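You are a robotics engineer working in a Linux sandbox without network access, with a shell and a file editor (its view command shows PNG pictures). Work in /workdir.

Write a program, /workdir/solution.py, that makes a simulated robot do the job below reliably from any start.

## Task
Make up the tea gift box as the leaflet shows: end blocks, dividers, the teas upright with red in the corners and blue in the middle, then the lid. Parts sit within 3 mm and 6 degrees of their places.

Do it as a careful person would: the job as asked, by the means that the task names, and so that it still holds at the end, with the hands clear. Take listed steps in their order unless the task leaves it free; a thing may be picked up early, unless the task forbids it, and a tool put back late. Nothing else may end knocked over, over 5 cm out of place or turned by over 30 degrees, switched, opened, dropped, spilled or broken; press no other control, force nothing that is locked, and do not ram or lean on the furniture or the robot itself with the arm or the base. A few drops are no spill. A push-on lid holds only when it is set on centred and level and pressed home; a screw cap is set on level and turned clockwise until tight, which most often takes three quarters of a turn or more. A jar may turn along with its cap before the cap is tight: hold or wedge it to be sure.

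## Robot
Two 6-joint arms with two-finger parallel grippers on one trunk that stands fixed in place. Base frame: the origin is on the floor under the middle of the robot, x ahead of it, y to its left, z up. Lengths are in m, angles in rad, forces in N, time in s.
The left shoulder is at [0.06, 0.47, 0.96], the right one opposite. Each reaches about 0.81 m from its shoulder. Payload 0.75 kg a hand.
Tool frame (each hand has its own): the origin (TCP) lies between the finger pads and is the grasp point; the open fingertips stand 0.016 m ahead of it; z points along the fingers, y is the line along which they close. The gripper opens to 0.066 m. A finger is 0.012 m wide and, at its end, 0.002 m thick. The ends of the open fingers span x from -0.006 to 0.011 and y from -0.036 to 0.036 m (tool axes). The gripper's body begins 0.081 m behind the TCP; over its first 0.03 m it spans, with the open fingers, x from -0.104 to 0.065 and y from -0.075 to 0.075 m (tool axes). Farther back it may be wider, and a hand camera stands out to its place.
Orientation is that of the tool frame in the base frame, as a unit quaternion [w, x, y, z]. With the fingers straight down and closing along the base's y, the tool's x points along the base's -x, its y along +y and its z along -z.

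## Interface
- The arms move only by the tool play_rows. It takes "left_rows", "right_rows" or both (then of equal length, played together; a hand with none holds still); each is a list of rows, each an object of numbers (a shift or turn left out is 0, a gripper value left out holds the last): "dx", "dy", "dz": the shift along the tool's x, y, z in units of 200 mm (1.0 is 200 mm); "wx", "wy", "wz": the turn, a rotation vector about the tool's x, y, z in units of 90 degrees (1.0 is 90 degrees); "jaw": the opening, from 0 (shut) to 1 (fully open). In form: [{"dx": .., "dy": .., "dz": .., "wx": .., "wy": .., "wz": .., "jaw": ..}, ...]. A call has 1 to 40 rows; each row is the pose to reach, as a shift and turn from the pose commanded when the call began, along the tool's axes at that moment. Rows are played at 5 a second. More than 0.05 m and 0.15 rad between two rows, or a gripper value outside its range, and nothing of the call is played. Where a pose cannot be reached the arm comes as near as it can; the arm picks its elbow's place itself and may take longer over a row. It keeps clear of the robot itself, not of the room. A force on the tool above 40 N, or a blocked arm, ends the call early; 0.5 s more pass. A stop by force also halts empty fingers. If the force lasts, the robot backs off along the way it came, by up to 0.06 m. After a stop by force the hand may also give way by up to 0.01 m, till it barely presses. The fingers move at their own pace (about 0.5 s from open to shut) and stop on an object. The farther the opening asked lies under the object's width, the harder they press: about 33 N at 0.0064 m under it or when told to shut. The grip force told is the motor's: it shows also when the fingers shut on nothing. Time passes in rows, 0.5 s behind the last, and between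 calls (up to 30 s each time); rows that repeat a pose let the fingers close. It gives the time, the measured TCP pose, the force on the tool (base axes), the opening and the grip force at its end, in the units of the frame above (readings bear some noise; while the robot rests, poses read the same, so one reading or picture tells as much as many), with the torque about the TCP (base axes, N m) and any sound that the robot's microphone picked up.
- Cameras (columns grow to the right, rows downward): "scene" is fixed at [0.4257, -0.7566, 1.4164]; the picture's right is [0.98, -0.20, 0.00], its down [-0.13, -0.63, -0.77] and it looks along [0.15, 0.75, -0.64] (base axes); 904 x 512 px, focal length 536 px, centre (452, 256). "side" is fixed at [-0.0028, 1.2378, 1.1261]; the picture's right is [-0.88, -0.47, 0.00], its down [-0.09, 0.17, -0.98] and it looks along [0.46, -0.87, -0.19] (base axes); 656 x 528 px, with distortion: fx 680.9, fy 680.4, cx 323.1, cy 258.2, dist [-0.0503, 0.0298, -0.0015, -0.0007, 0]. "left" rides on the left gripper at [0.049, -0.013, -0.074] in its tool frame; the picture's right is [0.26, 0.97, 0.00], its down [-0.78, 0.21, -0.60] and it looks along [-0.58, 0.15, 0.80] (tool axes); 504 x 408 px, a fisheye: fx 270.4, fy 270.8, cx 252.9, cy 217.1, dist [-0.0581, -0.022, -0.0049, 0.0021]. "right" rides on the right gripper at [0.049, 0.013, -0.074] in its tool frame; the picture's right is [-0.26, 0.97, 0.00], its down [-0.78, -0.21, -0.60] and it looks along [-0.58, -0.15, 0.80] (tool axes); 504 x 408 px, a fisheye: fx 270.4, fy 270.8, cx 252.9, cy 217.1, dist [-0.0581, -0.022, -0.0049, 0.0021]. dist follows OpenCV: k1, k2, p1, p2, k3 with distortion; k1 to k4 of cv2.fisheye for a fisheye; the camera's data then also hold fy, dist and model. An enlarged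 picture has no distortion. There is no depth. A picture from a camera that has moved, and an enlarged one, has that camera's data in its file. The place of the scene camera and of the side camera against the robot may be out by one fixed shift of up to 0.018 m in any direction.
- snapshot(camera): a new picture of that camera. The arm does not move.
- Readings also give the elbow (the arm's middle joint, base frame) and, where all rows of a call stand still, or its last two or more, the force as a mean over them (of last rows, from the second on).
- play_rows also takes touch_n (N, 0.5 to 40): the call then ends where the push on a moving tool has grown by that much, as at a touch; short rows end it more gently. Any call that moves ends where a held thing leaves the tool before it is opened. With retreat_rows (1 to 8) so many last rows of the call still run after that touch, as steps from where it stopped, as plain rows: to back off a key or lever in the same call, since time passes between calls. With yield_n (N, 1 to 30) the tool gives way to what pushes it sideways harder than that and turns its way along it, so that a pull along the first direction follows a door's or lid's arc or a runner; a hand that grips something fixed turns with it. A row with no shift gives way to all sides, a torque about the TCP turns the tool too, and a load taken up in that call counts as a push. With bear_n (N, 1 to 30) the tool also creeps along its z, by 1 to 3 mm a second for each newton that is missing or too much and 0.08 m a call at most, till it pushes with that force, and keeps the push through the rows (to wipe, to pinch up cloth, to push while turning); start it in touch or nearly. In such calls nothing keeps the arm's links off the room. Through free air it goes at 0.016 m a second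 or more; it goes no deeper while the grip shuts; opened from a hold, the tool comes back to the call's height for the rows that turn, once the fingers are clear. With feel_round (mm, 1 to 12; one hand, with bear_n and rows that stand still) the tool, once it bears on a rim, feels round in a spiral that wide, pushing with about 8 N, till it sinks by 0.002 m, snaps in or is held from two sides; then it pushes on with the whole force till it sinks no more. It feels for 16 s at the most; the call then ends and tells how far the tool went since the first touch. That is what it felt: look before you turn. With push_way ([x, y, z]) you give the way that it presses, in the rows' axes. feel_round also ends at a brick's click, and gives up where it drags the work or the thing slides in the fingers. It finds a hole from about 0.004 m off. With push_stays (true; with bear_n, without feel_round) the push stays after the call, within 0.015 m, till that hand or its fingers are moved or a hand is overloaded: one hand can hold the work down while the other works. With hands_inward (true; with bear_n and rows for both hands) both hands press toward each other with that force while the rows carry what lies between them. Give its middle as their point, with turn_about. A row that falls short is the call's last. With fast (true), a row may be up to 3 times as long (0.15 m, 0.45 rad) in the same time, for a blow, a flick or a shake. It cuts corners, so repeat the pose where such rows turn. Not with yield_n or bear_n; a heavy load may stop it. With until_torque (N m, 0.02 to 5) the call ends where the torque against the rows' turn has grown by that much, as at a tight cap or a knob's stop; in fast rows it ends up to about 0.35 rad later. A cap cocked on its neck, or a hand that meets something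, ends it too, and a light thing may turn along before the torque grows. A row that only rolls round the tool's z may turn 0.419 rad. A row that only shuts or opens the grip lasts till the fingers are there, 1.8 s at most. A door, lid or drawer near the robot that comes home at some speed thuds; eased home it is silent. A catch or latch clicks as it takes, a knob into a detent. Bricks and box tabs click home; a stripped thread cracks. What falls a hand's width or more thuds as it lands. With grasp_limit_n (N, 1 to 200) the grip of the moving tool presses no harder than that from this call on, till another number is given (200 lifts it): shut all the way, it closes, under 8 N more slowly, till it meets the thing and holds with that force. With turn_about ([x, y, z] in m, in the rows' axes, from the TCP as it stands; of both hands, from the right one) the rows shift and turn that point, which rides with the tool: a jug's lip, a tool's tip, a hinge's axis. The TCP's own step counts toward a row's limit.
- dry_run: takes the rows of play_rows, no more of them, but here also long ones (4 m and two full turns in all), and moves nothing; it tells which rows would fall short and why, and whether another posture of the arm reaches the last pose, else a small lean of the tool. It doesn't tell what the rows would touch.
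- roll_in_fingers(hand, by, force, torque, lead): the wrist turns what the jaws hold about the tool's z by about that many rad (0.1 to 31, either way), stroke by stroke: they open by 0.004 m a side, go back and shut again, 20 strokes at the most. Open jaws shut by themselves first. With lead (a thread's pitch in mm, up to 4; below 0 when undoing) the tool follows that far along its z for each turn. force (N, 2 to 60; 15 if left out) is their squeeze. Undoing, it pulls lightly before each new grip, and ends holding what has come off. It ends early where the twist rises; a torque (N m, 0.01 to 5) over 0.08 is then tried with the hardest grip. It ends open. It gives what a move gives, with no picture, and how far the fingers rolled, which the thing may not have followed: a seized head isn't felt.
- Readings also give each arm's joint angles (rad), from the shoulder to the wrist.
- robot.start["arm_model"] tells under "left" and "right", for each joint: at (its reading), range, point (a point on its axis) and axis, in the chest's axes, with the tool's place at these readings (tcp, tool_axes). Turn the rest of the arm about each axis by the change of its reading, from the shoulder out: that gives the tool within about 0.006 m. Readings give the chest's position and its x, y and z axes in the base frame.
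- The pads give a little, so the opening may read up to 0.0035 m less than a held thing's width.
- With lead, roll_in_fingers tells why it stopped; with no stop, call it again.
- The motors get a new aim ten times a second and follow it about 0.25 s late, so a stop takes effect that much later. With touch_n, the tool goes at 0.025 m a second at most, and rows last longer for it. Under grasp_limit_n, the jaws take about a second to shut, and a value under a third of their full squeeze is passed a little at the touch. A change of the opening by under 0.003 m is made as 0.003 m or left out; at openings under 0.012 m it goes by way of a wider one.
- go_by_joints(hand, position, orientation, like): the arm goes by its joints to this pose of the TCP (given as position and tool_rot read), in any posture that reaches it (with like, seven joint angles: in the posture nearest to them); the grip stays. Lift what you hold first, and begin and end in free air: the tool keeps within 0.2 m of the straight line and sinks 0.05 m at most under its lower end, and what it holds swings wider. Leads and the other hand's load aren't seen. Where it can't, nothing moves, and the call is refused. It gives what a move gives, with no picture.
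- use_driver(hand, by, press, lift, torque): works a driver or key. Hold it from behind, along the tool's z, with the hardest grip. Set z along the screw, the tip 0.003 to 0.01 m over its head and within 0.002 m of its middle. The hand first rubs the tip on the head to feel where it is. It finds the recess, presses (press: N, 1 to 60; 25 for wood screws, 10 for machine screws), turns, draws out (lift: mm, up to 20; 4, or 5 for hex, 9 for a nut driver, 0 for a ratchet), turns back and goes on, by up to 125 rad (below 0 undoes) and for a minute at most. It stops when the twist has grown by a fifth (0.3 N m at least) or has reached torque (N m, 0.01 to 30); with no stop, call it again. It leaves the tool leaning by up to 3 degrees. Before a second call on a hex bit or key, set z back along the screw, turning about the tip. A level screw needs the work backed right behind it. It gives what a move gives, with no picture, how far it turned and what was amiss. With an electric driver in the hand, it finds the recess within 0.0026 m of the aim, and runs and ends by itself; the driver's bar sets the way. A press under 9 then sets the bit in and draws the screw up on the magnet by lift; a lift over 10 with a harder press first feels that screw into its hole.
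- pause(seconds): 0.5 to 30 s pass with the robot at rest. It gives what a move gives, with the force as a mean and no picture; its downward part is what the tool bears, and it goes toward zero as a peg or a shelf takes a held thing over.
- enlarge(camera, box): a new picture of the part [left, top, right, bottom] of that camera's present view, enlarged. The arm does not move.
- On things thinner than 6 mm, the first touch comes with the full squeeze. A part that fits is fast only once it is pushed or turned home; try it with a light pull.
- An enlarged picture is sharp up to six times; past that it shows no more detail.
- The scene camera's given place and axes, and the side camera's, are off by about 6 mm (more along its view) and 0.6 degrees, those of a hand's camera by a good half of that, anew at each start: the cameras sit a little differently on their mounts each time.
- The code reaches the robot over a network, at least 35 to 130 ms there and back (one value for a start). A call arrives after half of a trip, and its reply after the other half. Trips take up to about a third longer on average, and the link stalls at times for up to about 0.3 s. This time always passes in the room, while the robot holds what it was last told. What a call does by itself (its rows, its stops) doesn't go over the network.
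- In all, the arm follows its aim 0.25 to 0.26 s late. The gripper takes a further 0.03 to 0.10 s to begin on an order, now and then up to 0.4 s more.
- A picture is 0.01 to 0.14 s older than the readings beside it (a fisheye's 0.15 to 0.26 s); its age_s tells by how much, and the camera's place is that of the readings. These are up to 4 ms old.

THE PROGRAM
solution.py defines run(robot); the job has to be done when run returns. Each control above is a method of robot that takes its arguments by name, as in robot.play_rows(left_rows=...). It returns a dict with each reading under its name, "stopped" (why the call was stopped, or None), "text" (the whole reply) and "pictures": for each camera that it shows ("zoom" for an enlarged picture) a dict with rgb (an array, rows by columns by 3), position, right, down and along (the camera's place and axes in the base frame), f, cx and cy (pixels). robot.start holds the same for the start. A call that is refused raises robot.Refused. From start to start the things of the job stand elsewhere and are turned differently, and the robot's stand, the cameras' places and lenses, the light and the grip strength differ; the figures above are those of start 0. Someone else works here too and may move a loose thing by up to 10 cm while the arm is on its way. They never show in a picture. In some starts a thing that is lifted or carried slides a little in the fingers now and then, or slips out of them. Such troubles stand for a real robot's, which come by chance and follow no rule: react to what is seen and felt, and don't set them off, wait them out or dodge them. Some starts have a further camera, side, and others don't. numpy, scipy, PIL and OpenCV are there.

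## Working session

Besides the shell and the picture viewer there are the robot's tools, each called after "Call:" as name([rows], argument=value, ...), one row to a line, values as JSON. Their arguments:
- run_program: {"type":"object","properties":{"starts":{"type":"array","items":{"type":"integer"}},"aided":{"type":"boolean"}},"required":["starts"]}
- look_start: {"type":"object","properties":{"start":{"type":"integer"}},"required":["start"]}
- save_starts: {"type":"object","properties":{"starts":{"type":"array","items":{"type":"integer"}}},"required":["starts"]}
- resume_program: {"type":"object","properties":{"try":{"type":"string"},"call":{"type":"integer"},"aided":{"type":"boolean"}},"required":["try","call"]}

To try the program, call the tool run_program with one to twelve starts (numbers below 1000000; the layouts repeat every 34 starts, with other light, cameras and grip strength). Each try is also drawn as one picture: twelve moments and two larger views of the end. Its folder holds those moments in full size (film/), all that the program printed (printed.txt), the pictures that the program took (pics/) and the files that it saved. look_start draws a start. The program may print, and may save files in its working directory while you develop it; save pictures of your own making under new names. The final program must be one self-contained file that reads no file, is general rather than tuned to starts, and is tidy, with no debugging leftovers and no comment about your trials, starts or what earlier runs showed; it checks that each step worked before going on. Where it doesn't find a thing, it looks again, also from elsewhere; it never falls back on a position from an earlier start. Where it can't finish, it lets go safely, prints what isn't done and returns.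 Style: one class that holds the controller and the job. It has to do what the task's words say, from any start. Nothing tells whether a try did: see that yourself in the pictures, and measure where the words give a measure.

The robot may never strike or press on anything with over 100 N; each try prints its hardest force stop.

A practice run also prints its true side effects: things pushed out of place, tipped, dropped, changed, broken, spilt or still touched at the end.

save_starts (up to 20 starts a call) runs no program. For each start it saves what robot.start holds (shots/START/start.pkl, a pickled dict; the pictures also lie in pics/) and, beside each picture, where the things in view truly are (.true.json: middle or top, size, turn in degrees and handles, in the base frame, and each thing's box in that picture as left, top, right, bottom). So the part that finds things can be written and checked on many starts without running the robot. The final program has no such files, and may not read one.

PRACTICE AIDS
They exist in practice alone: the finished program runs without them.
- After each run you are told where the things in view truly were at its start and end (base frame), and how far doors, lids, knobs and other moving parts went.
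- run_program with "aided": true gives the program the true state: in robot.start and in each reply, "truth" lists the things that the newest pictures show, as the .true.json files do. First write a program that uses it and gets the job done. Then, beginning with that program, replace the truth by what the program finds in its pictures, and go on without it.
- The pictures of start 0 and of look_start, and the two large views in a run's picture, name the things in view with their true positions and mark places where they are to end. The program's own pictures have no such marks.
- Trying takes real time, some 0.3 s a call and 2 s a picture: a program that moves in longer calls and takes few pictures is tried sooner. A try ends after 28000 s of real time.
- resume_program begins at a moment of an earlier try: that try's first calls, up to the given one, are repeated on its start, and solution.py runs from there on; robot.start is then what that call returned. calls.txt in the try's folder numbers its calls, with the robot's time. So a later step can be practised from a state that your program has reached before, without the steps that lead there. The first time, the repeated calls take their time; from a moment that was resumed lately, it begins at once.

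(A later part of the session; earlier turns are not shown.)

```bash
cd /workdir; cat src/30* src/35*
```

```text
# ---------------------------------------------------------------- seeing shapes in a picture
# An item is a pair: a shape and its pose in the camera's frame.

BENCH_TINT = np.array([1.08, 1.0, 0.78])    # pictures are balanced so that the bench has this colour


def ramp(value, low, high):
    return np.clip((value - low) / (high - low), 0, 1)


def colour_maps(rgb):
    """How much each pixel looks like each colour of the parts, from 0 to 1; NONE is the bench."""
    r, g, b = cv2.split(cv2.GaussianBlur(rgb, (0, 0), 0.8))
    total = r + g + b + 40
    warm = (r - b) / (r + b + 30)
    yellowish = (g - b) / (g + b + 30)
    reddish = (r - g) / (r + g + 30)
    maps = np.zeros((HAND + 1,) + r.shape, np.float32)
    maps[GREEN] = ramp(-reddish, 0.02, 0.08) * ramp(yellowish, -0.04, -0.01)
    maps[RED] = ramp((r - 2 * g + b) / total, 0.04, 0.12) * ramp(reddish, 0.06, 0.13)
    maps[YELLOW] = ramp(yellowish, 0.18, 0.3) * ramp(reddish, 0.25, 0.17)
    maps[BLUE] = ramp(-yellowish, 0.025, 0.08) * ramp(-warm, 0.07, 0.14)
    plain = 1 - maps[GREEN:BLUE + 1].max(0)
    maps[DARK] = ramp(total, 420, 300) * ramp(warm, 0.11, 0.05) * plain
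    maps[WHITE] = ramp(total, 280, 400) * ramp(warm, 0.13, 0.07) * plain
    maps[WOOD] = ramp(warm, 0.17, 0.27) * ramp(reddish, 0.03, 0.08) * (1 - maps[RED])
    maps[NONE] = plain * (1 - maps[DARK])
    return maps


def camera_pose(picture):
    u, _, vt = np.linalg.svd(np.column_stack([picture['right'], picture['down'], picture['along']]))
    return pose(u @ vt, picture['position'])


def view_of(picture, gains):
    rgb = picture['rgb'].astype(np.float32) * np.float32(gains)
    return Bag(f=picture['f'], centre=np.array([picture['cx'], picture['cy']]) - 0.5,
               size=np.array(rgb.shape[1::-1]), maps=colour_maps(rgb),
               levels=cv2.GaussianBlur(np.sqrt(rgb + 10), (0, 0), 0.6))


def white_balance(pictures):
    """Gains that give the bench, which is the commonest warm colour in the pictures, its own tint."""
    pixels = np.vstack([picture['rgb'][::4, ::4].reshape(-1, 3) for picture in pictures]).astype(float)
    pixels = pixels[(pixels.max(1) < 235) & (pixels[:, 1] > 70) & (pixels[:, 0] > 1.1 * pixels[:, 2])]
    return BENCH_TINT / np.median(pixels / pixels[:, 1:2], axis=0)


def project(view, points):
    return points[..., :2] / np.maximum(points[..., 2:], 0.005) * view.f + view.centre


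def rays(view, pixels):
    return np.concatenate([(pixels - view.centre) / view.f, np.ones_like(pixels[..., :1])], -1)


def inside(view, pixels, margin=0):
    return ((pixels >= margin) & (pixels <= view.size - 1 - margin)).all(-1)


def lookup(image, pixels):
    """The image's values at pixels (an array of any shape by 2), interpolated."""
    count = pixels.size // 2
    grid = np.zeros((-(-max(count, 1) // 256) * 256, 2), np.float32)
    grid[:count] = pixels.reshape(-1, 2)
    values = cv2.remap(image, grid.reshape(-1, 256, 2), None, cv2.INTER_LINEAR)
    return values.reshape(len(grid), -1)[:count].reshape(pixels.shape[:-1] + image.shape[2:])


def cast(items, directions):
    """What rays from the camera meet first: its depth, the item's number and its colour."""
    depth = np.full(len(directions), np.inf)
    owner, colour = np.full(len(directions), -1), np.full(len(directions), NONE)
    units = directions / np.linalg.norm(directions, axis=1, keepdims=True)
    for index, (form, T) in enumerate(items):
        middle = apply(T, form.middle)
        outside = middle @ middle - form.radius ** 2
        near = np.flatnonzero(units @ middle > math.sqrt(outside)) if outside > 0 else np.arange(len(units))
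        if not len(near):
            continue
        normals = form.planes[:, :3] @ T[:3, :3].T
        along = (normals @ directions[near].T).astype(np.float32)
        along[along == 0] = 1e-9
        reach = (normals @ T[:3, 3] - form.planes[:, 3]).astype(np.float32)[:, None] / along
        enter = np.maximum.reduceat(np.where(along < 0, reach, 0), form.starts)
        leave = np.minimum.reduceat(np.where(along > 0, reach, np.inf), form.starts)
        enter[enter >= leave] = np.inf
        first = enter.min(0)
        wins = first < depth[near]
        hit = near[wins]
        depth[hit], owner[hit], colour[hit] = first[wins], index, form.colours[enter.argmin(0)[wins]]
    return depth, owner, colour


def edge_points(form, eye, step):
    """Points along a shape's edges as seen from eye, their tangents and their edges' numbers."""
    edges, distance = [form.edges], math.hypot(eye[0], eye[1])
    for radius, low, high in form.drums:
        if distance > radius:
            for angle in math.atan2(eye[1], eye[0]) + np.array([-1, 1]) * math.acos(radius / distance):
                edges.append([[(radius * math.cos(angle), radius * math.sin(angle), z) for z in (low, high)]])
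    edges = np.concatenate(edges)
    spans = edges[:, 1] - edges[:, 0]
    lengths = np.linalg.norm(spans, axis=1)
    counts = np.round(lengths / step).astype(int)
    number = np.repeat(np.arange(len(edges)), counts)
    fraction = (np.arange(len(number)) - np.repeat(np.cumsum(counts) - counts, counts) + 0.5) / counts[number]
    points = [edges[number, 0] + spans[number] * fraction[:, None]]
    tangents, numbers = [spans[number] / lengths[number, None]], [number]
    for radius, low, high in form.drums:
        ring = circle(1.0, max(16, int(2 * math.pi * radius / step)))
        for j, z in enumerate((low, high)):
            points.append(np.c_[ring * radius, np.full(len(ring), z)])
            tangents.append(np.c_[-ring[:, 1], ring[:, 0], np.zeros(len(ring))])
            numbers.append(len(edges) + 4 * j + np.arange(len(ring)) * 4 // len(ring))
    return np.vstack(points), np.vstack(tangents), np.concatenate(numbers)


def visible_edges(view, item, others):
    """The points of an item's edges that the camera should see, and the colours on both sides of them."""
    form, T = item
    eye = inv(T)[:3, 3]
    step = min(5 * max(np.linalg.norm(eye - form.middle), 0.06) / view.f, max(form.radius / 20, 3 * MM))
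    points, tangents, edge = edge_points(form, eye, step)
    points = apply(T, points)
    pixels = project(view, points)
    along = project(view, points + tangents @ T[:3, :3].T * 1e-4) - pixels
    length = np.linalg.norm(along, axis=1)
    keep = (points[:, 2] > 0.02) & inside(view, pixels, 5) & (length * points[:, 2] > 0.25e-4 * view.f)
    points, pixels, edge = points[keep], pixels[keep], edge[keep]
    normal = along[keep, ::-1] * (1, -1) / length[keep, None]
    probes = rays(view, np.vstack([pixels + offset * normal for offset in (0, -2.5, 2.5)]))
    depth, owner, colour = (found.reshape(3, -1) for found in cast([item] + others, probes))
    screened = (owner[1:] > 0) & (depth[1:] < points[:, 2] - 4 * MM)
    keep = (depth[0] > points[:, 2] - 0.4 * MM) & ~screened.any(0) & (colour != HAND).all(0)
    x, y, w = (points[keep, 0] / points[keep, 2], points[keep, 1] / points[keep, 2], 1 / points[keep, 2])
    u, v = normal[keep].T
    rates = view.f * np.column_stack([u * w, v * w, -(u * x + v * y) * w, -u * x * y - v * (1 + y * y),
                                      u * (1 + x * x) + v * x * y, v * x - u * y])
    return Bag(edge=edge[keep], pixel=pixels[keep], normal=normal[keep], colours=colour[1:, keep].T,
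               scale=view.f * w, rates=rates @ adjoint(T), outline=(owner[1, keep] == 0) != (owner[2, keep] == 0),
               share=keep.sum() * step / form.radius)


def edge_candidates(view, samples, reach):
    """For each sample the likeliest edges across it: their offsets in pixels and their merits."""
    offsets = np.arange(-reach - 3, reach + 4)
    line = samples.pixel[:, None] + offsets[None, :, None] * samples.normal[:, None]
    aside = (samples.normal[:, ::-1] * (1.5, -1.5))[:, None]
    profile = sum(lookup(view.levels, line + k * aside) for k in (-1, 0, 1)) / 3
    step = profile[:, 2:] - profile[:, :-2]
    grey = step.mean(2)
    strength = np.sqrt(grey ** 2 + 2 * ((step - grey[..., None]) ** 2).sum(2))
    left, peak, right = strength[:, 1:-3], strength[:, 2:-2], strength[:, 3:-1]
    exact = offsets[3:-3] + 0.5 * (left - right) / np.minimum(left - 2 * peak + right, -1e-6)
    merit = peak ** 2 / (peak ** 2 + 0.35 ** 2) * ((peak > left) & (peak >= right) & (peak > 0.12))
    merit *= inside(view, line[:, 3:-3], 3)
    likeness = np.zeros(line.shape[:2], np.float32)
    for colour in np.unique(samples.colours[samples.colours != NONE]):
        sign = (samples.colours[:, 1] == colour).astype(int) - (samples.colours[:, 0] == colour)
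        rows = np.flatnonzero(sign)
        likeness[rows] += sign[rows, None] * lookup(view.maps[colour], line[rows])
    merit *= np.clip(0.5 + 0.7 * (likeness[:, 5:-1] - likeness[:, 1:-5]), 0.1, 1)
    best = np.argsort(-merit, axis=1)[:, :3 + reach // 5]
    merit = np.take_along_axis(merit, best, 1)
    return np.where(merit > 0, np.take_along_axis(exact, best, 1), 0).astype(np.float32), merit


def search_edges(view, samples, rates, rng):
    """The step, in units of its spread, that lays most samples on edges; rates take it to pixels."""
    reach = int(np.clip(2.7 * np.percentile(np.linalg.norm(rates, axis=1), 85), 4, 48))
    offsets, merit = edge_candidates(view, samples, reach)
    apart = (np.arange(-reach - 1, reach + 2, dtype=np.float32) - offsets[..., None]) ** 2
    rows = np.arange(len(rates)) * (2 * reach + 3) + reach + 1
    trials, blur = np.vstack([np.zeros(6), rng.normal(size=(600, 6))]), max(reach / 7, 1.5)
    while True:
        table = (merit[..., None] * np.exp(apart / (-2 * blur ** 2))).max(1)
        table[:, [0, -1]] = 0
        moved = np.rint(trials @ rates.T).clip(-reach - 1, reach + 1).astype(int)
        score = 120 * table.ravel()[rows + moved].mean(1) - 0.5 * (trials ** 2).sum(1)
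        elite = trials[np.argsort(-score)[:40]]
        if blur < 1.1:
            return elite[0]
        local = np.linalg.cholesky(np.linalg.inv(rates.T @ rates / len(rates) * 3 / blur ** 2 + 2 * np.eye(6)))
        a, b, c = elite[rng.integers(40, size=(3, 300))]
        trials = np.vstack([elite, a + (b - c) * rng.uniform(0, 0.7, (300, 1)) + rng.normal(size=(300, 6)) @ local.T])
        blur *= 0.75


def colour_cover(view, item, others, samples):
    """The share of the item's visible surface that has the colour it should have."""
    low, high = samples.pixel.min(0), samples.pixel.max(0)
    pixels = np.dstack(np.meshgrid(*np.linspace(low, high, 22).T)).reshape(-1, 2)
    _, owner, colour = cast([item] + others, rays(view, pixels))
    agrees = []
    for each in np.unique(colour[owner == 0]):
        likeness = view.maps[each]
        if each in (WHITE, WOOD):
            likeness = 1 - np.maximum(view.maps[GREEN], view.maps[BLUE])
        printed = 1.8 if each in (RED, BLUE) else 1.0
        agrees.append(printed * lookup(likeness, pixels[(owner == 0) & (colour == each)]))
    return float(np.concatenate(agrees).mean()) if agrees else 0.0


def match(view, item, others, spread, rng):
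    """Fits an item to the picture, within a spread (the covariance of its twist) of where it is.

    Gives its pose, the information and the pull of the edges on its twist there, and the share of
    its edges and colour that the picture bears out; None if too little of it is in view.
    """
    form, start = item
    values, vectors = np.linalg.eigh(spread)
    root, z = vectors * np.sqrt(np.maximum(values, 1e-14)), np.zeros(6)
    for blur in (None, 2.2, 1.3, 1.0):
        T = start @ twist(root @ z)
        samples = visible_edges(view, (form, T), others)
        if len(samples.edge) < 14:
            return None
        rates = samples.rates @ root
        if blur is None:
            z = search_edges(view, samples, rates, rng)
            continue
        offsets, merit = edge_candidates(view, samples, int(2 + 2 * blur))
        step = np.zeros(6)
        for _ in range(4):
            near = merit * np.exp(-0.5 * ((offsets - (rates @ step)[:, None]) / blur) ** 2)
            total = near.sum(1)
            wanted, sure = (near * offsets).sum(1) / (total + 1e-9), total / (total + 0.1)
            bias = 0.25 ** 2 + (0.12 * MM * samples.scale) ** 2
            weight = sure / ((0.6 * blur) ** 2 + np.bincount(samples.edge, sure)[samples.edge] * bias)
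            step = np.linalg.solve(rates.T @ (rates * weight[:, None]) + np.eye(6), rates.T @ (weight * wanted) - z)
        z = z + step
    borne = np.minimum(total / 0.25, 1)
    return Bag(pose=T, information=samples.rates.T @ (samples.rates * weight[:, None]),
               pull=samples.rates.T @ (weight * wanted), samples=samples, borne=borne, share=samples.share,
               support=float(np.average(borne, weights=1 + 1.0 * samples.outline)),
               cover=colour_cover(view, (form, T), others, samples))


def bench_grid(step, z=0.0):
    x, y = np.meshgrid(np.arange(0.16, 0.96, step), np.arange(-0.8, 0.72, step), indexing='ij')
    return np.dstack([x, y, np.full(x.shape, z)])


def outline_hits(view, camera, form, others, count):
    """Poses on the bench at which the picture, laid flat at the shape's top, shows its outline."""
    step = (2.5 if form.radius < 0.1 else 4) * MM
    grid = bench_grid(step, form.top)
    points = apply(inv(camera), grid)
    seen = inside(view, project(view, points), 3) & (points[..., 2] > 0.03)
    if seen.sum() < 100:
        return []
    rows, columns = np.flatnonzero(seen.any(1)), np.flatnonzero(seen.any(0))
    crop = np.s_[rows[0]:rows[-1] + 1, columns[0]:columns[-1] + 1]
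    grid, points, seen = grid[crop], points[crop], seen[crop]
    seen[seen] = cast(others, points[seen] / points[seen][:, 2:])[0] > points[seen][:, 2]
    seen = cv2.erode(seen.astype(np.float32), np.ones((3, 3)))
    pixels = project(view, points)
    levels = lookup(view.levels, pixels)
    gx, gy = (cv2.Sobel(levels, -1, dx, 1 - dx) * seen[..., None] for dx in (0, 1))
    energy, *field = (cv2.GaussianBlur(part.sum(2), (0, 0), 0.9)
                      for part in (gx * gx + gy * gy, gy * gy - gx * gx, -2 * gx * gy))
    field = [part / (energy + 12) for part in field]
    colour = cv2.GaussianBlur(lookup(view.maps[form.colours[0]], pixels) * seen, (0, 0), 1.0)
    outline, tangents, _ = edge_points(form, np.zeros(3), step / 2)
    level = (np.abs(outline[:, 2] - form.top) < 1e-4) & (np.abs(tangents[:, 2]) < 0.1)
    outline, angles = outline[level], np.arctan2(tangents[level, 1], tangents[level, 0])
    half = int(np.linalg.norm(outline, axis=1).max() / step) + 2
    turns = max(1, round(2 * math.pi / max(form.repeats, 2) / (2.0 * step / form.radius)))
    best, best_yaw = np.zeros(seen.shape, np.float32), np.zeros(seen.shape)
    for yaw in np.arange(turns) * 2 * math.pi / max(form.repeats, 2) / turns:
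        def mean_along(image, values):
            kernel = np.zeros((2 * half + 1,) * 2, np.float32)
            np.add.at(kernel, tuple(np.rint(outline @ rot_z(yaw).T / step + half).astype(int).T[:2]), values)
            return cv2.filter2D(image, -1, kernel / len(outline), borderType=cv2.BORDER_CONSTANT)

        edges = mean_along(field[0], np.cos(2 * (angles + yaw))) + mean_along(field[1], np.sin(2 * (angles + yaw)))
        score = np.maximum(edges, 0) * (0.1 + np.minimum(mean_along(colour, 1.0), 0.5))
        best_yaw[score > best] = yaw
        best = np.maximum(best, score)
    peaks = np.argwhere((best == cv2.dilate(best, np.ones((9, 9)))) & (best > 0.03))
    peaks = peaks[np.argsort(-best[tuple(peaks.T)])[:count]]
    return [flat(*grid[i, j, :2], best_yaw[i, j]) for i, j in peaks]


# ---------------------------------------------------------------- the job's places and grasps
# The work frame is the base frame with its origin raised to the bench top.

BENCH_HEIGHT = 0.74                         # a first guess; the pictures measure it
FLOOR, PITCH = 4 * MM, 47 * MM              # the box's floor, and from cell to cell
CLEAR = 80 * MM                             # what is carried passes over everything at this height
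STAND_FRONT = 0.24                          # the robot's own stand is higher than the parts
PICTURE = [110, 30, 400, 300]               # the part of a hand camera's view that is used
TEAS = ('yellow', 'blue', 'red')
COUNTS = {'box': 1, 'lid': 1, 'rack': 1, 'leaflet': 1, 'block': 2, 'red': 4, 'yellow': 4, 'blue': 1}
SURVEYS = {'left': np.array([(0.42, 0.10), (0.62, 0.10), (0.63, 0.38), (0.40, 0.36)]),
           'right': np.array([(0.48, 0.03), (0.42, -0.14), (0.64, -0.12), (0.65, -0.42), (0.40, -0.40)])}
PLACES = (
    [('block', flat(-side * 77.3 * MM, 0, math.pi * (side < 0), FLOOR)) for side in (1, -1)]
    + [('long', flat(0, side * PITCH / 2, 0, FLOOR)) for side in (1, -1)]
    + [('cross', flat(side * PITCH / 2, 0, math.pi / 2, FLOOR)) for side in (1, -1)]
    + [('yellow', flat(i * PITCH, j * PITCH, 0, FLOOR)) for i, j in ((1, 0), (-1, 0), (0, 1), (0, -1))]
    + [('blue', flat(0, 0, 0, FLOOR))]
    + [('red', flat(i * PITCH, j * PITCH, 0, FLOOR)) for i in (1, -1) for j in (1, -1)]
    + [('lid', flat(0, 0, 0, 27 * MM))])
PHASES = (('block',), ('long',), ('cross',), TEAS + ('lid',))
UNREACHABLE = 60.0                          # a cost from which on a way of holding is ruled out
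EXTRA_MOVE = 3.5                            # the cost of setting a part down on the way, or of a drag


def grip(width, opening, force, top, depth, yaws, tilts, entry, play, leans=(0,), offsets=(0,)):
    """How a part is held, in millimetres, newtons and degrees.

    entry is the height of its foot at which it meets the box or what is in it, play how far off it may
    be there. The tool's poses are in the part's frame; leaning and off-centre ones only serve to move
    it about the bench.
    """
    ways = np.array([(yaw, tilt, lean, offset) for yaw in yaws for tilt in tilts for lean in leans
                     for offset in offsets], float)
    tools = np.array([shift(offset * MM * math.cos(yaw * DEG), offset * MM * math.sin(yaw * DEG), (top - depth) * MM)
                      @ pointing(yaw * DEG, tilt * DEG, lean * DEG) @ inv(PINCH) for yaw, tilt, lean, offset in ways])
    _, tilt, lean, offset = ways.T
    return Bag(width=width * MM, opening=opening * MM, force=force, entry=entry * MM, play=np.array(play) * MM, tools=tools,
               plain=(lean == 0) & (offset == 0) & (tilt < 45), weight=1.0 + 0.35 / min(play),
               cost=((tilt - 3) / 22) ** 2 + (tilt < 0) * 0.3 + (lean / 11) ** 2 + np.abs(offset) / 25)


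TILTS = (-20, -10, 0, 7, 14, 21, 28)
FAR_TILTS = TILTS + (35, 42, 49)
GRIPS = {
    'block': grip(16, 36, 26, 56, 12, (90, -90), FAR_TILTS, 40, (3, 0.6, 2), (0, -15, 15, -28, 28), (0, -30, -52)),
    'long': grip(3, 16, 30, 36, 11, (0,), TILTS, 60, (0.9, 0.3, 1.8)),
    'cross': grip(3, 16, 30, 36, 10, (0,), TILTS, 40, (0.9, 0.9, 2)),
    'red': grip(41, 62, 10, 52.5, 10, (0,), FAR_TILTS, 40, (0.8, 0.8, 2), (0, -18, 18), (0, -9)),
    'yellow': grip(41, 62, 10, 52.5, 10, (0,), FAR_TILTS, 40, (0.8, 0.8, 2)),
    'lid': grip(22, 50, 30, 58, 12, range(0, 180, 20), TILTS + (35,), 40, (0.7, 0.7, 2))}
GRIPS['blue'] = GRIPS['red']
WALL_PINCHES = np.array([shift(x * MM, y * MM, 28 * MM) @ pointing(yaw * DEG + turn, tilt * DEG) @ inv(PINCH)
                         for along in (-47, 0, 47) for side in (1, -1)
                         for x, y, yaw in ((along, side * 71.2, 0), (side * 87.2, along * 0.8, 90))
                         for turn in (0, math.pi) for tilt in (0, 12, 24, 34)])
WALL_COSTS = 8 * (1 + WALL_PINCHES[:, 2, 2])
WALL_OPENING = 22 * MM


def symmetries(form):
    return np.array([flat(0, 0, 2 * math.pi * k / form.repeats) for k in range(form.repeats)])


def turned_like(T, wanted, repeats):
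    """Of the poses in which a shape looks as at T, the one whose yaw is nearest to the wanted one's."""
    apart = yaw_of(wanted) - yaw_of(T)
    return T @ flat(0, 0, apart - wrap(apart, 2 * math.pi / repeats))


def hand_points(opening):
    """Points on the outside of the fingers, the gripper's body and its cameras, in the tool's frame."""
    points = [(4 + x, side * (opening / MM / 2 + 1.25 + 0.452 * h), 16 - h) for side in (-1, 1)
              for h in (0, 5, 10, 16, 24, 36, 50, 66) for x in (-5.1 - 0.357 * h, 0, 5.1 + 0.194 * h)]
    for xs, ys, zs in (((-20, 20), (-75, 75), (-81,)), ((35, 67), (-28, 0, 28), (-68, -95)),
                       ((-104, -70), (-25, 25), (-81, -120)), ((-40, 40), (-40, 40), (-190,))):
        points += list(cuboid(xs, ys, zs))
    return np.array(points) * MM


def corners_of(form):
    return cuboid(*zip(form.low, form.high))


def footprint(form):
    """Points at most 25 mm apart over the rectangle that a shape covers."""
    xs, ys = (np.linspace(low, high, int((high - low) / 0.025) + 2) for low, high in zip(form.low[:2], form.high))
    return cuboid(xs, ys, (0,))


def carry_points(poses, points):
    """The points at each of an array of poses."""
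    return np.swapaxes(poses[..., :3, :3] @ points.T + poses[..., :3, 3:], -1, -2)


def distance_to(form, T, points):
    """About how far points are from a shape at pose T; below zero they are in it."""
    local = apply(inv(T), points)
    apart = np.maximum(form.low - local, local - form.high).max(-1)
    near = apart < 30 * MM
    heights = local[near] @ form.planes[:, :3].T + form.planes[:, 3]
    apart[near] = np.maximum.reduceat(heights, form.starts, axis=1).min(1) if near.any() else 0
    return apart


def flat_distance(form, poses, points):
    """How far the nearest of some points is from a shape's footprint, at each of an array of poses."""
    local = (points[:, :2] - poses[..., None, :2, 3]) @ poses[..., :2, :2]
    beyond = np.maximum(form.low[:2] - local, local - form.high[:2])
    return (np.linalg.norm(np.maximum(beyond, 0), axis=-1) + np.minimum(beyond.max(-1), 0)).min(-1)


def lifted(poses, height):
    poses = poses.copy()
    poses[..., 2, 3] += height
    return poses


Setback = RuntimeWarning                    # a step went wrong, and the job goes on from what is seen
```

```bash
cd /workdir; cat src/40* src/45*
```

```text
class TeaBoxJob:
    """Makes up the tea gift box, and holds the controller that it is done with.

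    All that is known of the arms' errors and of the things' places is kept in one Kalman filter. Its
    nodes are poses on a parent (the stand, an arm's link, a hand, the box); the hands' cameras feed it.
    """

    def __init__(self, robot):
        self.robot, self.reply = robot, robot.start
        self.rng = np.random.default_rng(0)
        self.cov, self.nodes, self.things = np.zeros((0, 0)), [], []
        self.stand = self.add_node(None, shift(z=-BENCH_HEIGHT), (0, 0, 12, 0.3, 0.3, 0))
        self.arms = [self.make_arm('left', 1), self.make_arm('right', -1)]
        for kind, count in COUNTS.items():
            for _ in range(count):
                self.add_thing(kind, None, np.eye(4), np.zeros(6)).lost = True
        self.box, self.rack, self.leaflet = (self.of_kind(kind)[0] for kind in ('box', 'rack', 'leaflet'))
        self.rack.form = FULL_RACK
        self.bench = None
        self.filled = [None] * len(PLACES)

    # ------------------------------------------------------------ what is known

    @staticmethod
    def variances(sigmas):
        return np.diag((np.array(sigmas) * np.repeat([MM, DEG], 3)) ** 2)

    def add_node(self, parent, local, sigmas):
        """sigmas: the doubt along and about its own axes, in millimetres and degrees."""
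        node = Bag(at=slice(len(self.cov), len(self.cov) + 6), parent=parent, pose=local, rates=np.eye(6))
        self.cov = block_diag(self.cov, self.variances(sigmas))
        self.nodes.append(node)
        return node

    def make_arm(self, name, side):
        arm = Bag(name=name, side=side, shoulder=shift(0.06, 0.47 * side, 0.96), offsets=np.zeros(6), load=None,
                  gains=None, opening=JAW_SPAN, command=None, q=None, parked=False,
                  lag=np.array([[-3, 5, 2, -4.5, -4, -2.5], [3, 28, 15, 4.5, 3, 2.5]]) * 1e-3, rising=np.zeros(6, bool))
        arm.base = self.add_node(self.stand, arm.shoulder, (3, 3, 3, 0.4, 0.4, 0.4))
        arm.links = self.add_node(arm.base, np.eye(4), np.zeros(6))
        self.cov[arm.links.at, arm.links.at] = np.diag((np.array([1.5, 0.8, 0.8, 4.5, 2, 3.5]) * DEG) ** 2)
        arm.wrist = self.add_node(arm.links, np.eye(4), (2, 2, 2, 0.4, 0.4, 0.4))
        arm.hand = self.add_node(arm.wrist, np.eye(4), np.zeros(6))
        read = self.read_pose(arm)
        arm.mount = arm.given_mount = inv(read) @ camera_pose(self.robot.start['pictures'][name])
        self.set_joints(arm, read)
        return arm

    def read_pose(self, arm):
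        w, x, y, z = self.reply[arm.name + '_tool_rot']
        return pose(Rotation.from_quat([x, y, z, w]).as_matrix(), self.reply[arm.name + '_position'])

    def set_joints(self, arm, read):
        """Takes in a read tool pose. The hand's own small error is forgotten as the arm moves."""
        q = arm_joints(inv(arm.shoulder) @ read)
        kept = 0.0 if arm.q is None else math.exp(-np.abs(q - arm.q).sum() / 0.6)
        arm.q, at = q, arm.hand.at
        arm.links.pose, arm.links.rates = arm_pose(q + arm.offsets)
        arm.hand.pose = twist(kept * untwist(arm.hand.pose))
        self.cov[at] *= kept
        self.cov[:, at] *= kept
        self.cov[at, at] += (1.005 - kept ** 2) * self.variances((0.7, 0.7, 0.7, 0.22, 0.22, 0.22))

    def where(self, node):
        return np.eye(4) if node is None else self.where(node.parent) @ node.pose

    def rates(self, node):
        """How the node twists, in its own frame, with the filter's state."""
        if node is None:
            return np.zeros((6, len(self.cov)))
        rates = adjoint(inv(node.pose)) @ self.rates(node.parent)
        rates[:, node.at] += node.rates
        return rates

    def relative(self, thing, node):
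        """A thing's pose in the frame of a node, and how it twists there with the filter's state."""
        T = inv(self.where(node)) @ self.where(thing)
        return T, self.rates(thing) - adjoint(inv(T)) @ self.rates(node)

    def doubt(self, thing, sigmas):
        self.cov[thing.at, thing.at] += self.variances(sigmas)

    def attach(self, thing, parent):
        thing.pose, rates = self.relative(thing, parent)
        thing.parent = parent
        self.cov[thing.at] = rates @ self.cov
        self.cov[:, thing.at] = self.cov @ rates.T

    def turn_frame(self, thing, turn):
        """Turns a thing's own frame about its axis."""
        thing.pose, rates = thing.pose @ turn, adjoint(inv(turn))
        self.cov[thing.at] = rates @ self.cov[thing.at]
        self.cov[:, thing.at] = self.cov[:, thing.at] @ rates.T

    def put(self, thing, parent, local, sigmas):
        """Forgets all about where a thing was."""
        thing.parent, thing.pose = parent, local
        self.cov[thing.at] = self.cov[:, thing.at] = 0
        self.doubt(thing, sigmas)

    def add_thing(self, kind, parent, local, sigmas):
        thing = self.add_node(parent, local, sigmas)
        vars(thing).update(kind=kind, form=SHAPES[kind], lost=False, sides_known=True)
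        self.things.append(thing)
        return thing

    def of_kind(self, *kinds):
        return [thing for thing in self.things if thing.kind in kinds]

    def on_bench(self):
        return [thing for thing in self.things if thing.parent is None and not thing.lost]

    def correct(self, change):
        for node in self.nodes:
            if change[node.at].any():
                node.pose = node.pose @ twist(change[node.at])
        for arm in self.arms:
            arm.offsets = arm.offsets + change[arm.links.at]
            arm.links.pose, arm.links.rates = arm_pose(arm.q + arm.offsets)

    def surprise(self, arm, thing, fit):
        """The squared number of standard deviations by which a fit differs from what was expected."""
        T, rates = self.relative(thing, arm.hand)
        off = untwist(inv(fit.pose) @ inv(arm.mount) @ T)
        return off @ np.linalg.solve(np.eye(6) + fit.information @ rates @ self.cov @ rates.T, fit.information @ off)

    def fuse(self, arm, thing, fit):
        """Takes a fit of a thing in this arm's picture into the filter."""
        change = np.zeros(len(self.cov))
        for _ in range(4):
            T, rates = self.relative(thing, arm.hand)
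            off = untwist(inv(fit.pose) @ inv(arm.mount) @ T) - rates @ change
            shared = self.cov @ rates.T
            gain = shared @ np.linalg.inv(np.eye(6) + fit.information @ rates @ shared)
            step = gain @ (fit.pull - fit.information @ off) - change
            self.correct(step)
            change += step
            if np.abs(step).max() < 3 * MM:
                break
        self.cov -= gain @ fit.information @ shared.T
        self.cov = (self.cov + self.cov.T) / 2

    # ------------------------------------------------------------ looking

    def photograph(self, arm):
        return self.robot.enlarge(camera=arm.name, box=PICTURE)['pictures']['zoom']

    def enter(self, arm, picture):
        """Makes the filter's arm stand as it did for this picture."""
        self.set_joints(arm, camera_pose(picture) @ inv(arm.given_mount))
        return view_of(picture, arm.gains)

    def camera(self, arm):
        return self.where(arm.hand) @ arm.mount

    def calibrate_camera(self, arm, pictures):
        """Measures the camera's colour cast, and its place on the hand from the open fingers."""
        arm.gains = white_balance(pictures)
        view = view_of(dict(pictures[0], rgb=np.median([picture['rgb'] for picture in pictures], 0)), arm.gains)
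        fingers = (fingers_shape(arm.opening, DARK), inv(arm.given_mount) @ PINCH)
        carry = adjoint(inv(fingers[1]))
        spread = carry @ self.variances((5, 5, 5, 0.25, 0.25, 0.25)) @ carry.T
        fit = max((match(view, fingers, [], spread, self.rng) for _ in range(4)), key=lambda fit: fit.support)
        arm.mount = PINCH @ inv(fit.pose)
        return fit.support > 0.8

    def scene(self, arm, without=()):
        """The items that this arm's camera has before it."""
        back = inv(self.camera(arm))
        return [(fingers_shape(arm.opening), inv(arm.mount) @ PINCH)] + [
            (thing.form, back @ self.where(thing)) for thing in self.things if not thing.lost and thing not in without]

    def freedom(self, thing):
        """How far a thing may have shifted unnoticed, in millimetres and degrees."""
        if thing.parent is None:
            return np.array([3, 3, 0, 0, 0, 3.0])
        return np.array([1.5, 1.5, 3, 2, 2, 1.5] if thing.parent in self.things else [3, 3, 3, 4, 4, 2])

    def fit_thing(self, arm, view, thing, guess=None, slack=0.3):
        """Fits a thing near where it is expected, or near a guess of its pose."""
        T, rates = self.relative(thing, arm.hand)
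        spread = rates @ self.cov @ rates.T + self.variances(slack * self.freedom(thing) + 0.05)
        if guess is not None:
            T, rows = inv(self.where(arm.hand)) @ guess, [0, 1, 5]
            spread += self.variances((30, 30, 0, 0, 0, 30))
            seen = spread[np.ix_(rows, rows)] + self.variances((5, 5, 0, 0, 0, 6))[np.ix_(rows, rows)]
            spread -= spread[:, rows] @ np.linalg.solve(seen, spread[rows])
        others = self.scene(arm, [thing] + [other for other in self.things if other.parent is thing])
        others += [(other.form, inv(arm.mount) @ T @ other.pose) for other in self.things
                   if other.parent is thing and not other.lost]
        return match(view, (thing.form, inv(arm.mount) @ T), others, spread, self.rng)

    @staticmethod
    def convincing(thing, fit, least=0.8):
        printed = thing.kind in ('rack', 'leaflet', 'long', 'cross')
        return fit is not None and fit.support > least - 0.15 * printed and fit.cover > 0.42

    def check(self, arm, view, thing):
        """Follows a thing in a picture: True if it is there, False if not, None if that can't be told."""
        for slack in (0.3, 1.2, 2.5):
            fit = self.fit_thing(arm, view, thing, slack=slack)
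            if fit is None or fit.share < 1.0:
                return None
            if self.convincing(thing, fit):
                for _ in range(6):
                    if self.surprise(arm, thing, fit) < 25:
                        self.doubt(thing, self.freedom(thing) * 0.02)
                        self.fuse(arm, thing, fit)
                        return True
                    self.doubt(thing, self.freedom(thing) * slack)
                    slack *= 1.5
                return None
        return False if fit.share > 3 and min(fit.support, fit.cover + 0.2) < 0.55 else None

    def follow(self, arm, view, focus=(), extra=3):
        """Checks the things of the focus and the nearest others in view; gives those that were seen."""
        back, seen = inv(self.camera(arm)), []
        middles = [(apply(back @ self.where(thing), thing.form.middle), thing) for thing in self.things
                   if not thing.lost and thing not in focus and thing.kind != 'leaflet']
        near = [(np.linalg.norm(middle) / math.sqrt(thing.form.radius), thing) for middle, thing in middles
                if middle[2] > 0.03 and inside(view, project(view, middle), -view.f * thing.form.radius / middle[2] / 2)]
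        for thing in list(focus) + [thing for _, thing in sorted(near, key=lambda pair: pair[0])]:
            if len(seen) >= len(focus) + extra:
                break
            found = self.check(arm, view, thing)
            if found:
                seen.append(thing)
            elif found is False and thing.parent is None:
                if self.detect(arm, view, thing, within=0.16):
                    seen.append(thing)
                elif np.linalg.norm(apply(back, self.where(thing)[:3, 3])) < 0.32:
                    thing.lost = True
        return seen

    def look(self, arm, *focus, extra=2):
        return self.follow(arm, self.enter(arm, self.photograph(arm)), focus, extra)

    def detections(self, arm, view, thing, within=math.inf):
        """Fits of a thing wherever its outline shows on the bench and nothing else is known to be."""
        fits, was = [], self.where(thing)
        others = [other for other in self.on_bench() if other is not thing]
        for guess in outline_hits(view, self.camera(arm), thing.form, self.scene(arm)[:1], 3 + COUNTS[thing.kind]):
            guess = turned_like(guess, was, max(thing.form.repeats, 2))
            if np.linalg.norm(guess[:2, 3] - was[:2, 3]) > within or any(
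                    flat_distance(other.form, other.pose, guess[None, :3, 3]) < 2 * MM for other in others):
                continue
            if thing.kind == 'leaflet' and abs(yaw_of(guess)) > 25 * DEG:
                continue
            fit = self.fit_thing(arm, view, thing, guess)
            if fit is not None and fit.share > (3 if thing.kind == 'leaflet' else 4) and fit.cover > 0.55:
                fits.append(fit)
        return [fit for fit in fits if self.convincing(thing, fit, 0.88)]

    @staticmethod
    def merit(fit):
        return fit.support * min(fit.share, 8) ** 0.2

    def adopt(self, arm, thing, fit):
        """Takes a thing to be where a fit has it."""
        T = self.camera(arm) @ fit.pose
        if thing.lost or self.surprise(arm, thing, fit) > 25:
            self.put(thing, None, flat(T[0, 3], T[1, 3], yaw_of(T)), (60, 60, 0, 0, 0, 20))
            thing.sides_known = thing.kind != 'block' and thing.form is not FULL_RACK
        thing.lost = False
        self.fuse(arm, thing, fit)

    def detect(self, arm, view, thing, within=math.inf):
        fits = self.detections(arm, view, thing, within)
        if fits:
            self.adopt(arm, thing, max(fits, key=self.merit))
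        return bool(fits)

    def aim_at(self, arm, point, distance, roll=0.0, least_tilt=0):
        """The most upright tool pose in reach that has a point well in the camera's view."""
        apart = np.array(point[:2]) - self.where(arm.base)[:2, 3]
        yaw = math.atan2(apart[1], apart[0])
        tools = np.array([shift(*point[:2], 0.03) @ pointing(yaw, tilt * DEG) @ flat(0, 0, roll, -distance)
                          for tilt in range(least_tilt, 61, 4)])
        return tools[np.argmin(self.strain(arm, tools) + np.arange(len(tools)) * 0.3)]

    def scan(self, arm, shots):
        """Looks for lost things in pictures; the box comes first, as it shows the arm's errors best."""
        for picture in shots:
            if self.detect(arm, self.enter(arm, picture), self.box):
                break
        for picture in shots:
            view = self.enter(arm, picture)
            self.follow(arm, view, extra=20)
            for kind in ('box', 'lid', 'block') + TEAS:
                for thing in self.of_kind(kind):
                    if thing.lost and not self.detect(arm, view, thing):
                        break
        for thing in self.of_kind('rack', 'leaflet'):
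            found = [(fit, picture) for picture in shots if thing.lost
                     for fit in self.detections(arm, self.enter(arm, picture), thing)]
            if found:
                fit, picture = max(found, key=lambda pair: self.merit(pair[0]))
                self.enter(arm, picture)
                self.adopt(arm, thing, fit)
        self.take_reply(self.reply)

    def survey(self, arm, aims):
        """Takes pictures of these points of the bench and looks for lost things in them."""
        shots = []
        self.anchor(arm)
        for x, y in aims:
            self.travel(arm, self.aim_at(arm, (x, y), 0.33 + 0.4 * max(x - 0.65, 0)))
            shots.append(self.photograph(arm))
        self.park(arm)
        if arm.gains is None:
            self.calibrate_camera(arm, shots)
        for _ in range(2):
            if any(thing.lost for thing in self.things):
                self.scan(arm, shots)

    def inspect(self, thing):
        """Looks closely at a block or at the rack to learn which way round it stands."""
        for roll in (0.0, 0.7, -0.7):
            ways = [(arm, self.aim_at(arm, thing.pose[:2, 3], distance, roll)) for arm in self.arms
                    for distance in (0.11 + thing.form.radius * 0.4, 0.2)]
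            arm, tool = min(ways, key=lambda way: self.strain(*way) + 20 * gap(way[1], thing.pose)[0])
            self.hover(arm, tool, JAW_SPAN, apply(tool, hand_points(JAW_SPAN))[:, 2].min() - CLEAR)
            view = self.enter(arm, self.photograph(arm))
            if thing not in self.follow(arm, view, [thing]):
                continue
            evidence = self.side_evidence(arm, view, thing)
            if abs(evidence) > 1:
                self.turn_frame(thing, flat(0, 0, math.pi * (evidence < 0)))
                thing.sides_known = True
                return
        raise Setback(f'it is not seen which way round the {thing.kind} stands')

    def side_evidence(self, arm, view, thing):
        """Over 1 if a block's grooves or the rack's long dividers are where they are taken to be."""
        back, marks = inv(self.camera(arm)), []
        for turn in (0, math.pi):
            T = back @ thing.pose @ flat(0, 0, turn)
            if thing.kind == 'block':
                spots = cuboid((4.2, 5.8), (-23.5, 23.5), (56,)) * MM
            else:
                spots = cuboid((-23.5, 23.5), (-48, 16), (46,)) * MM
            along = np.array([0, 1, 0] if thing.kind == 'block' else [1, 0, 0]) * 6.5 * MM
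            notch, *rim = (lookup(view.levels, project(view, apply(T, spots + k * along))) for k in (0, -1, 1))
            marks.append(np.abs(notch - np.mean(rim, 0)).mean() + 0.1)
        return math.log(marks[0] / marks[1], 1.7)

    def split_rack(self):
        """From here on the dividers are things of their own."""
        self.rack.form = SHAPES['rack']
        for kind, at in RACK_PLACES:
            self.add_thing(kind, self.rack, shift(*at), (2, 0.4, 0.5, 1.5, 0.3, 0.4))
```

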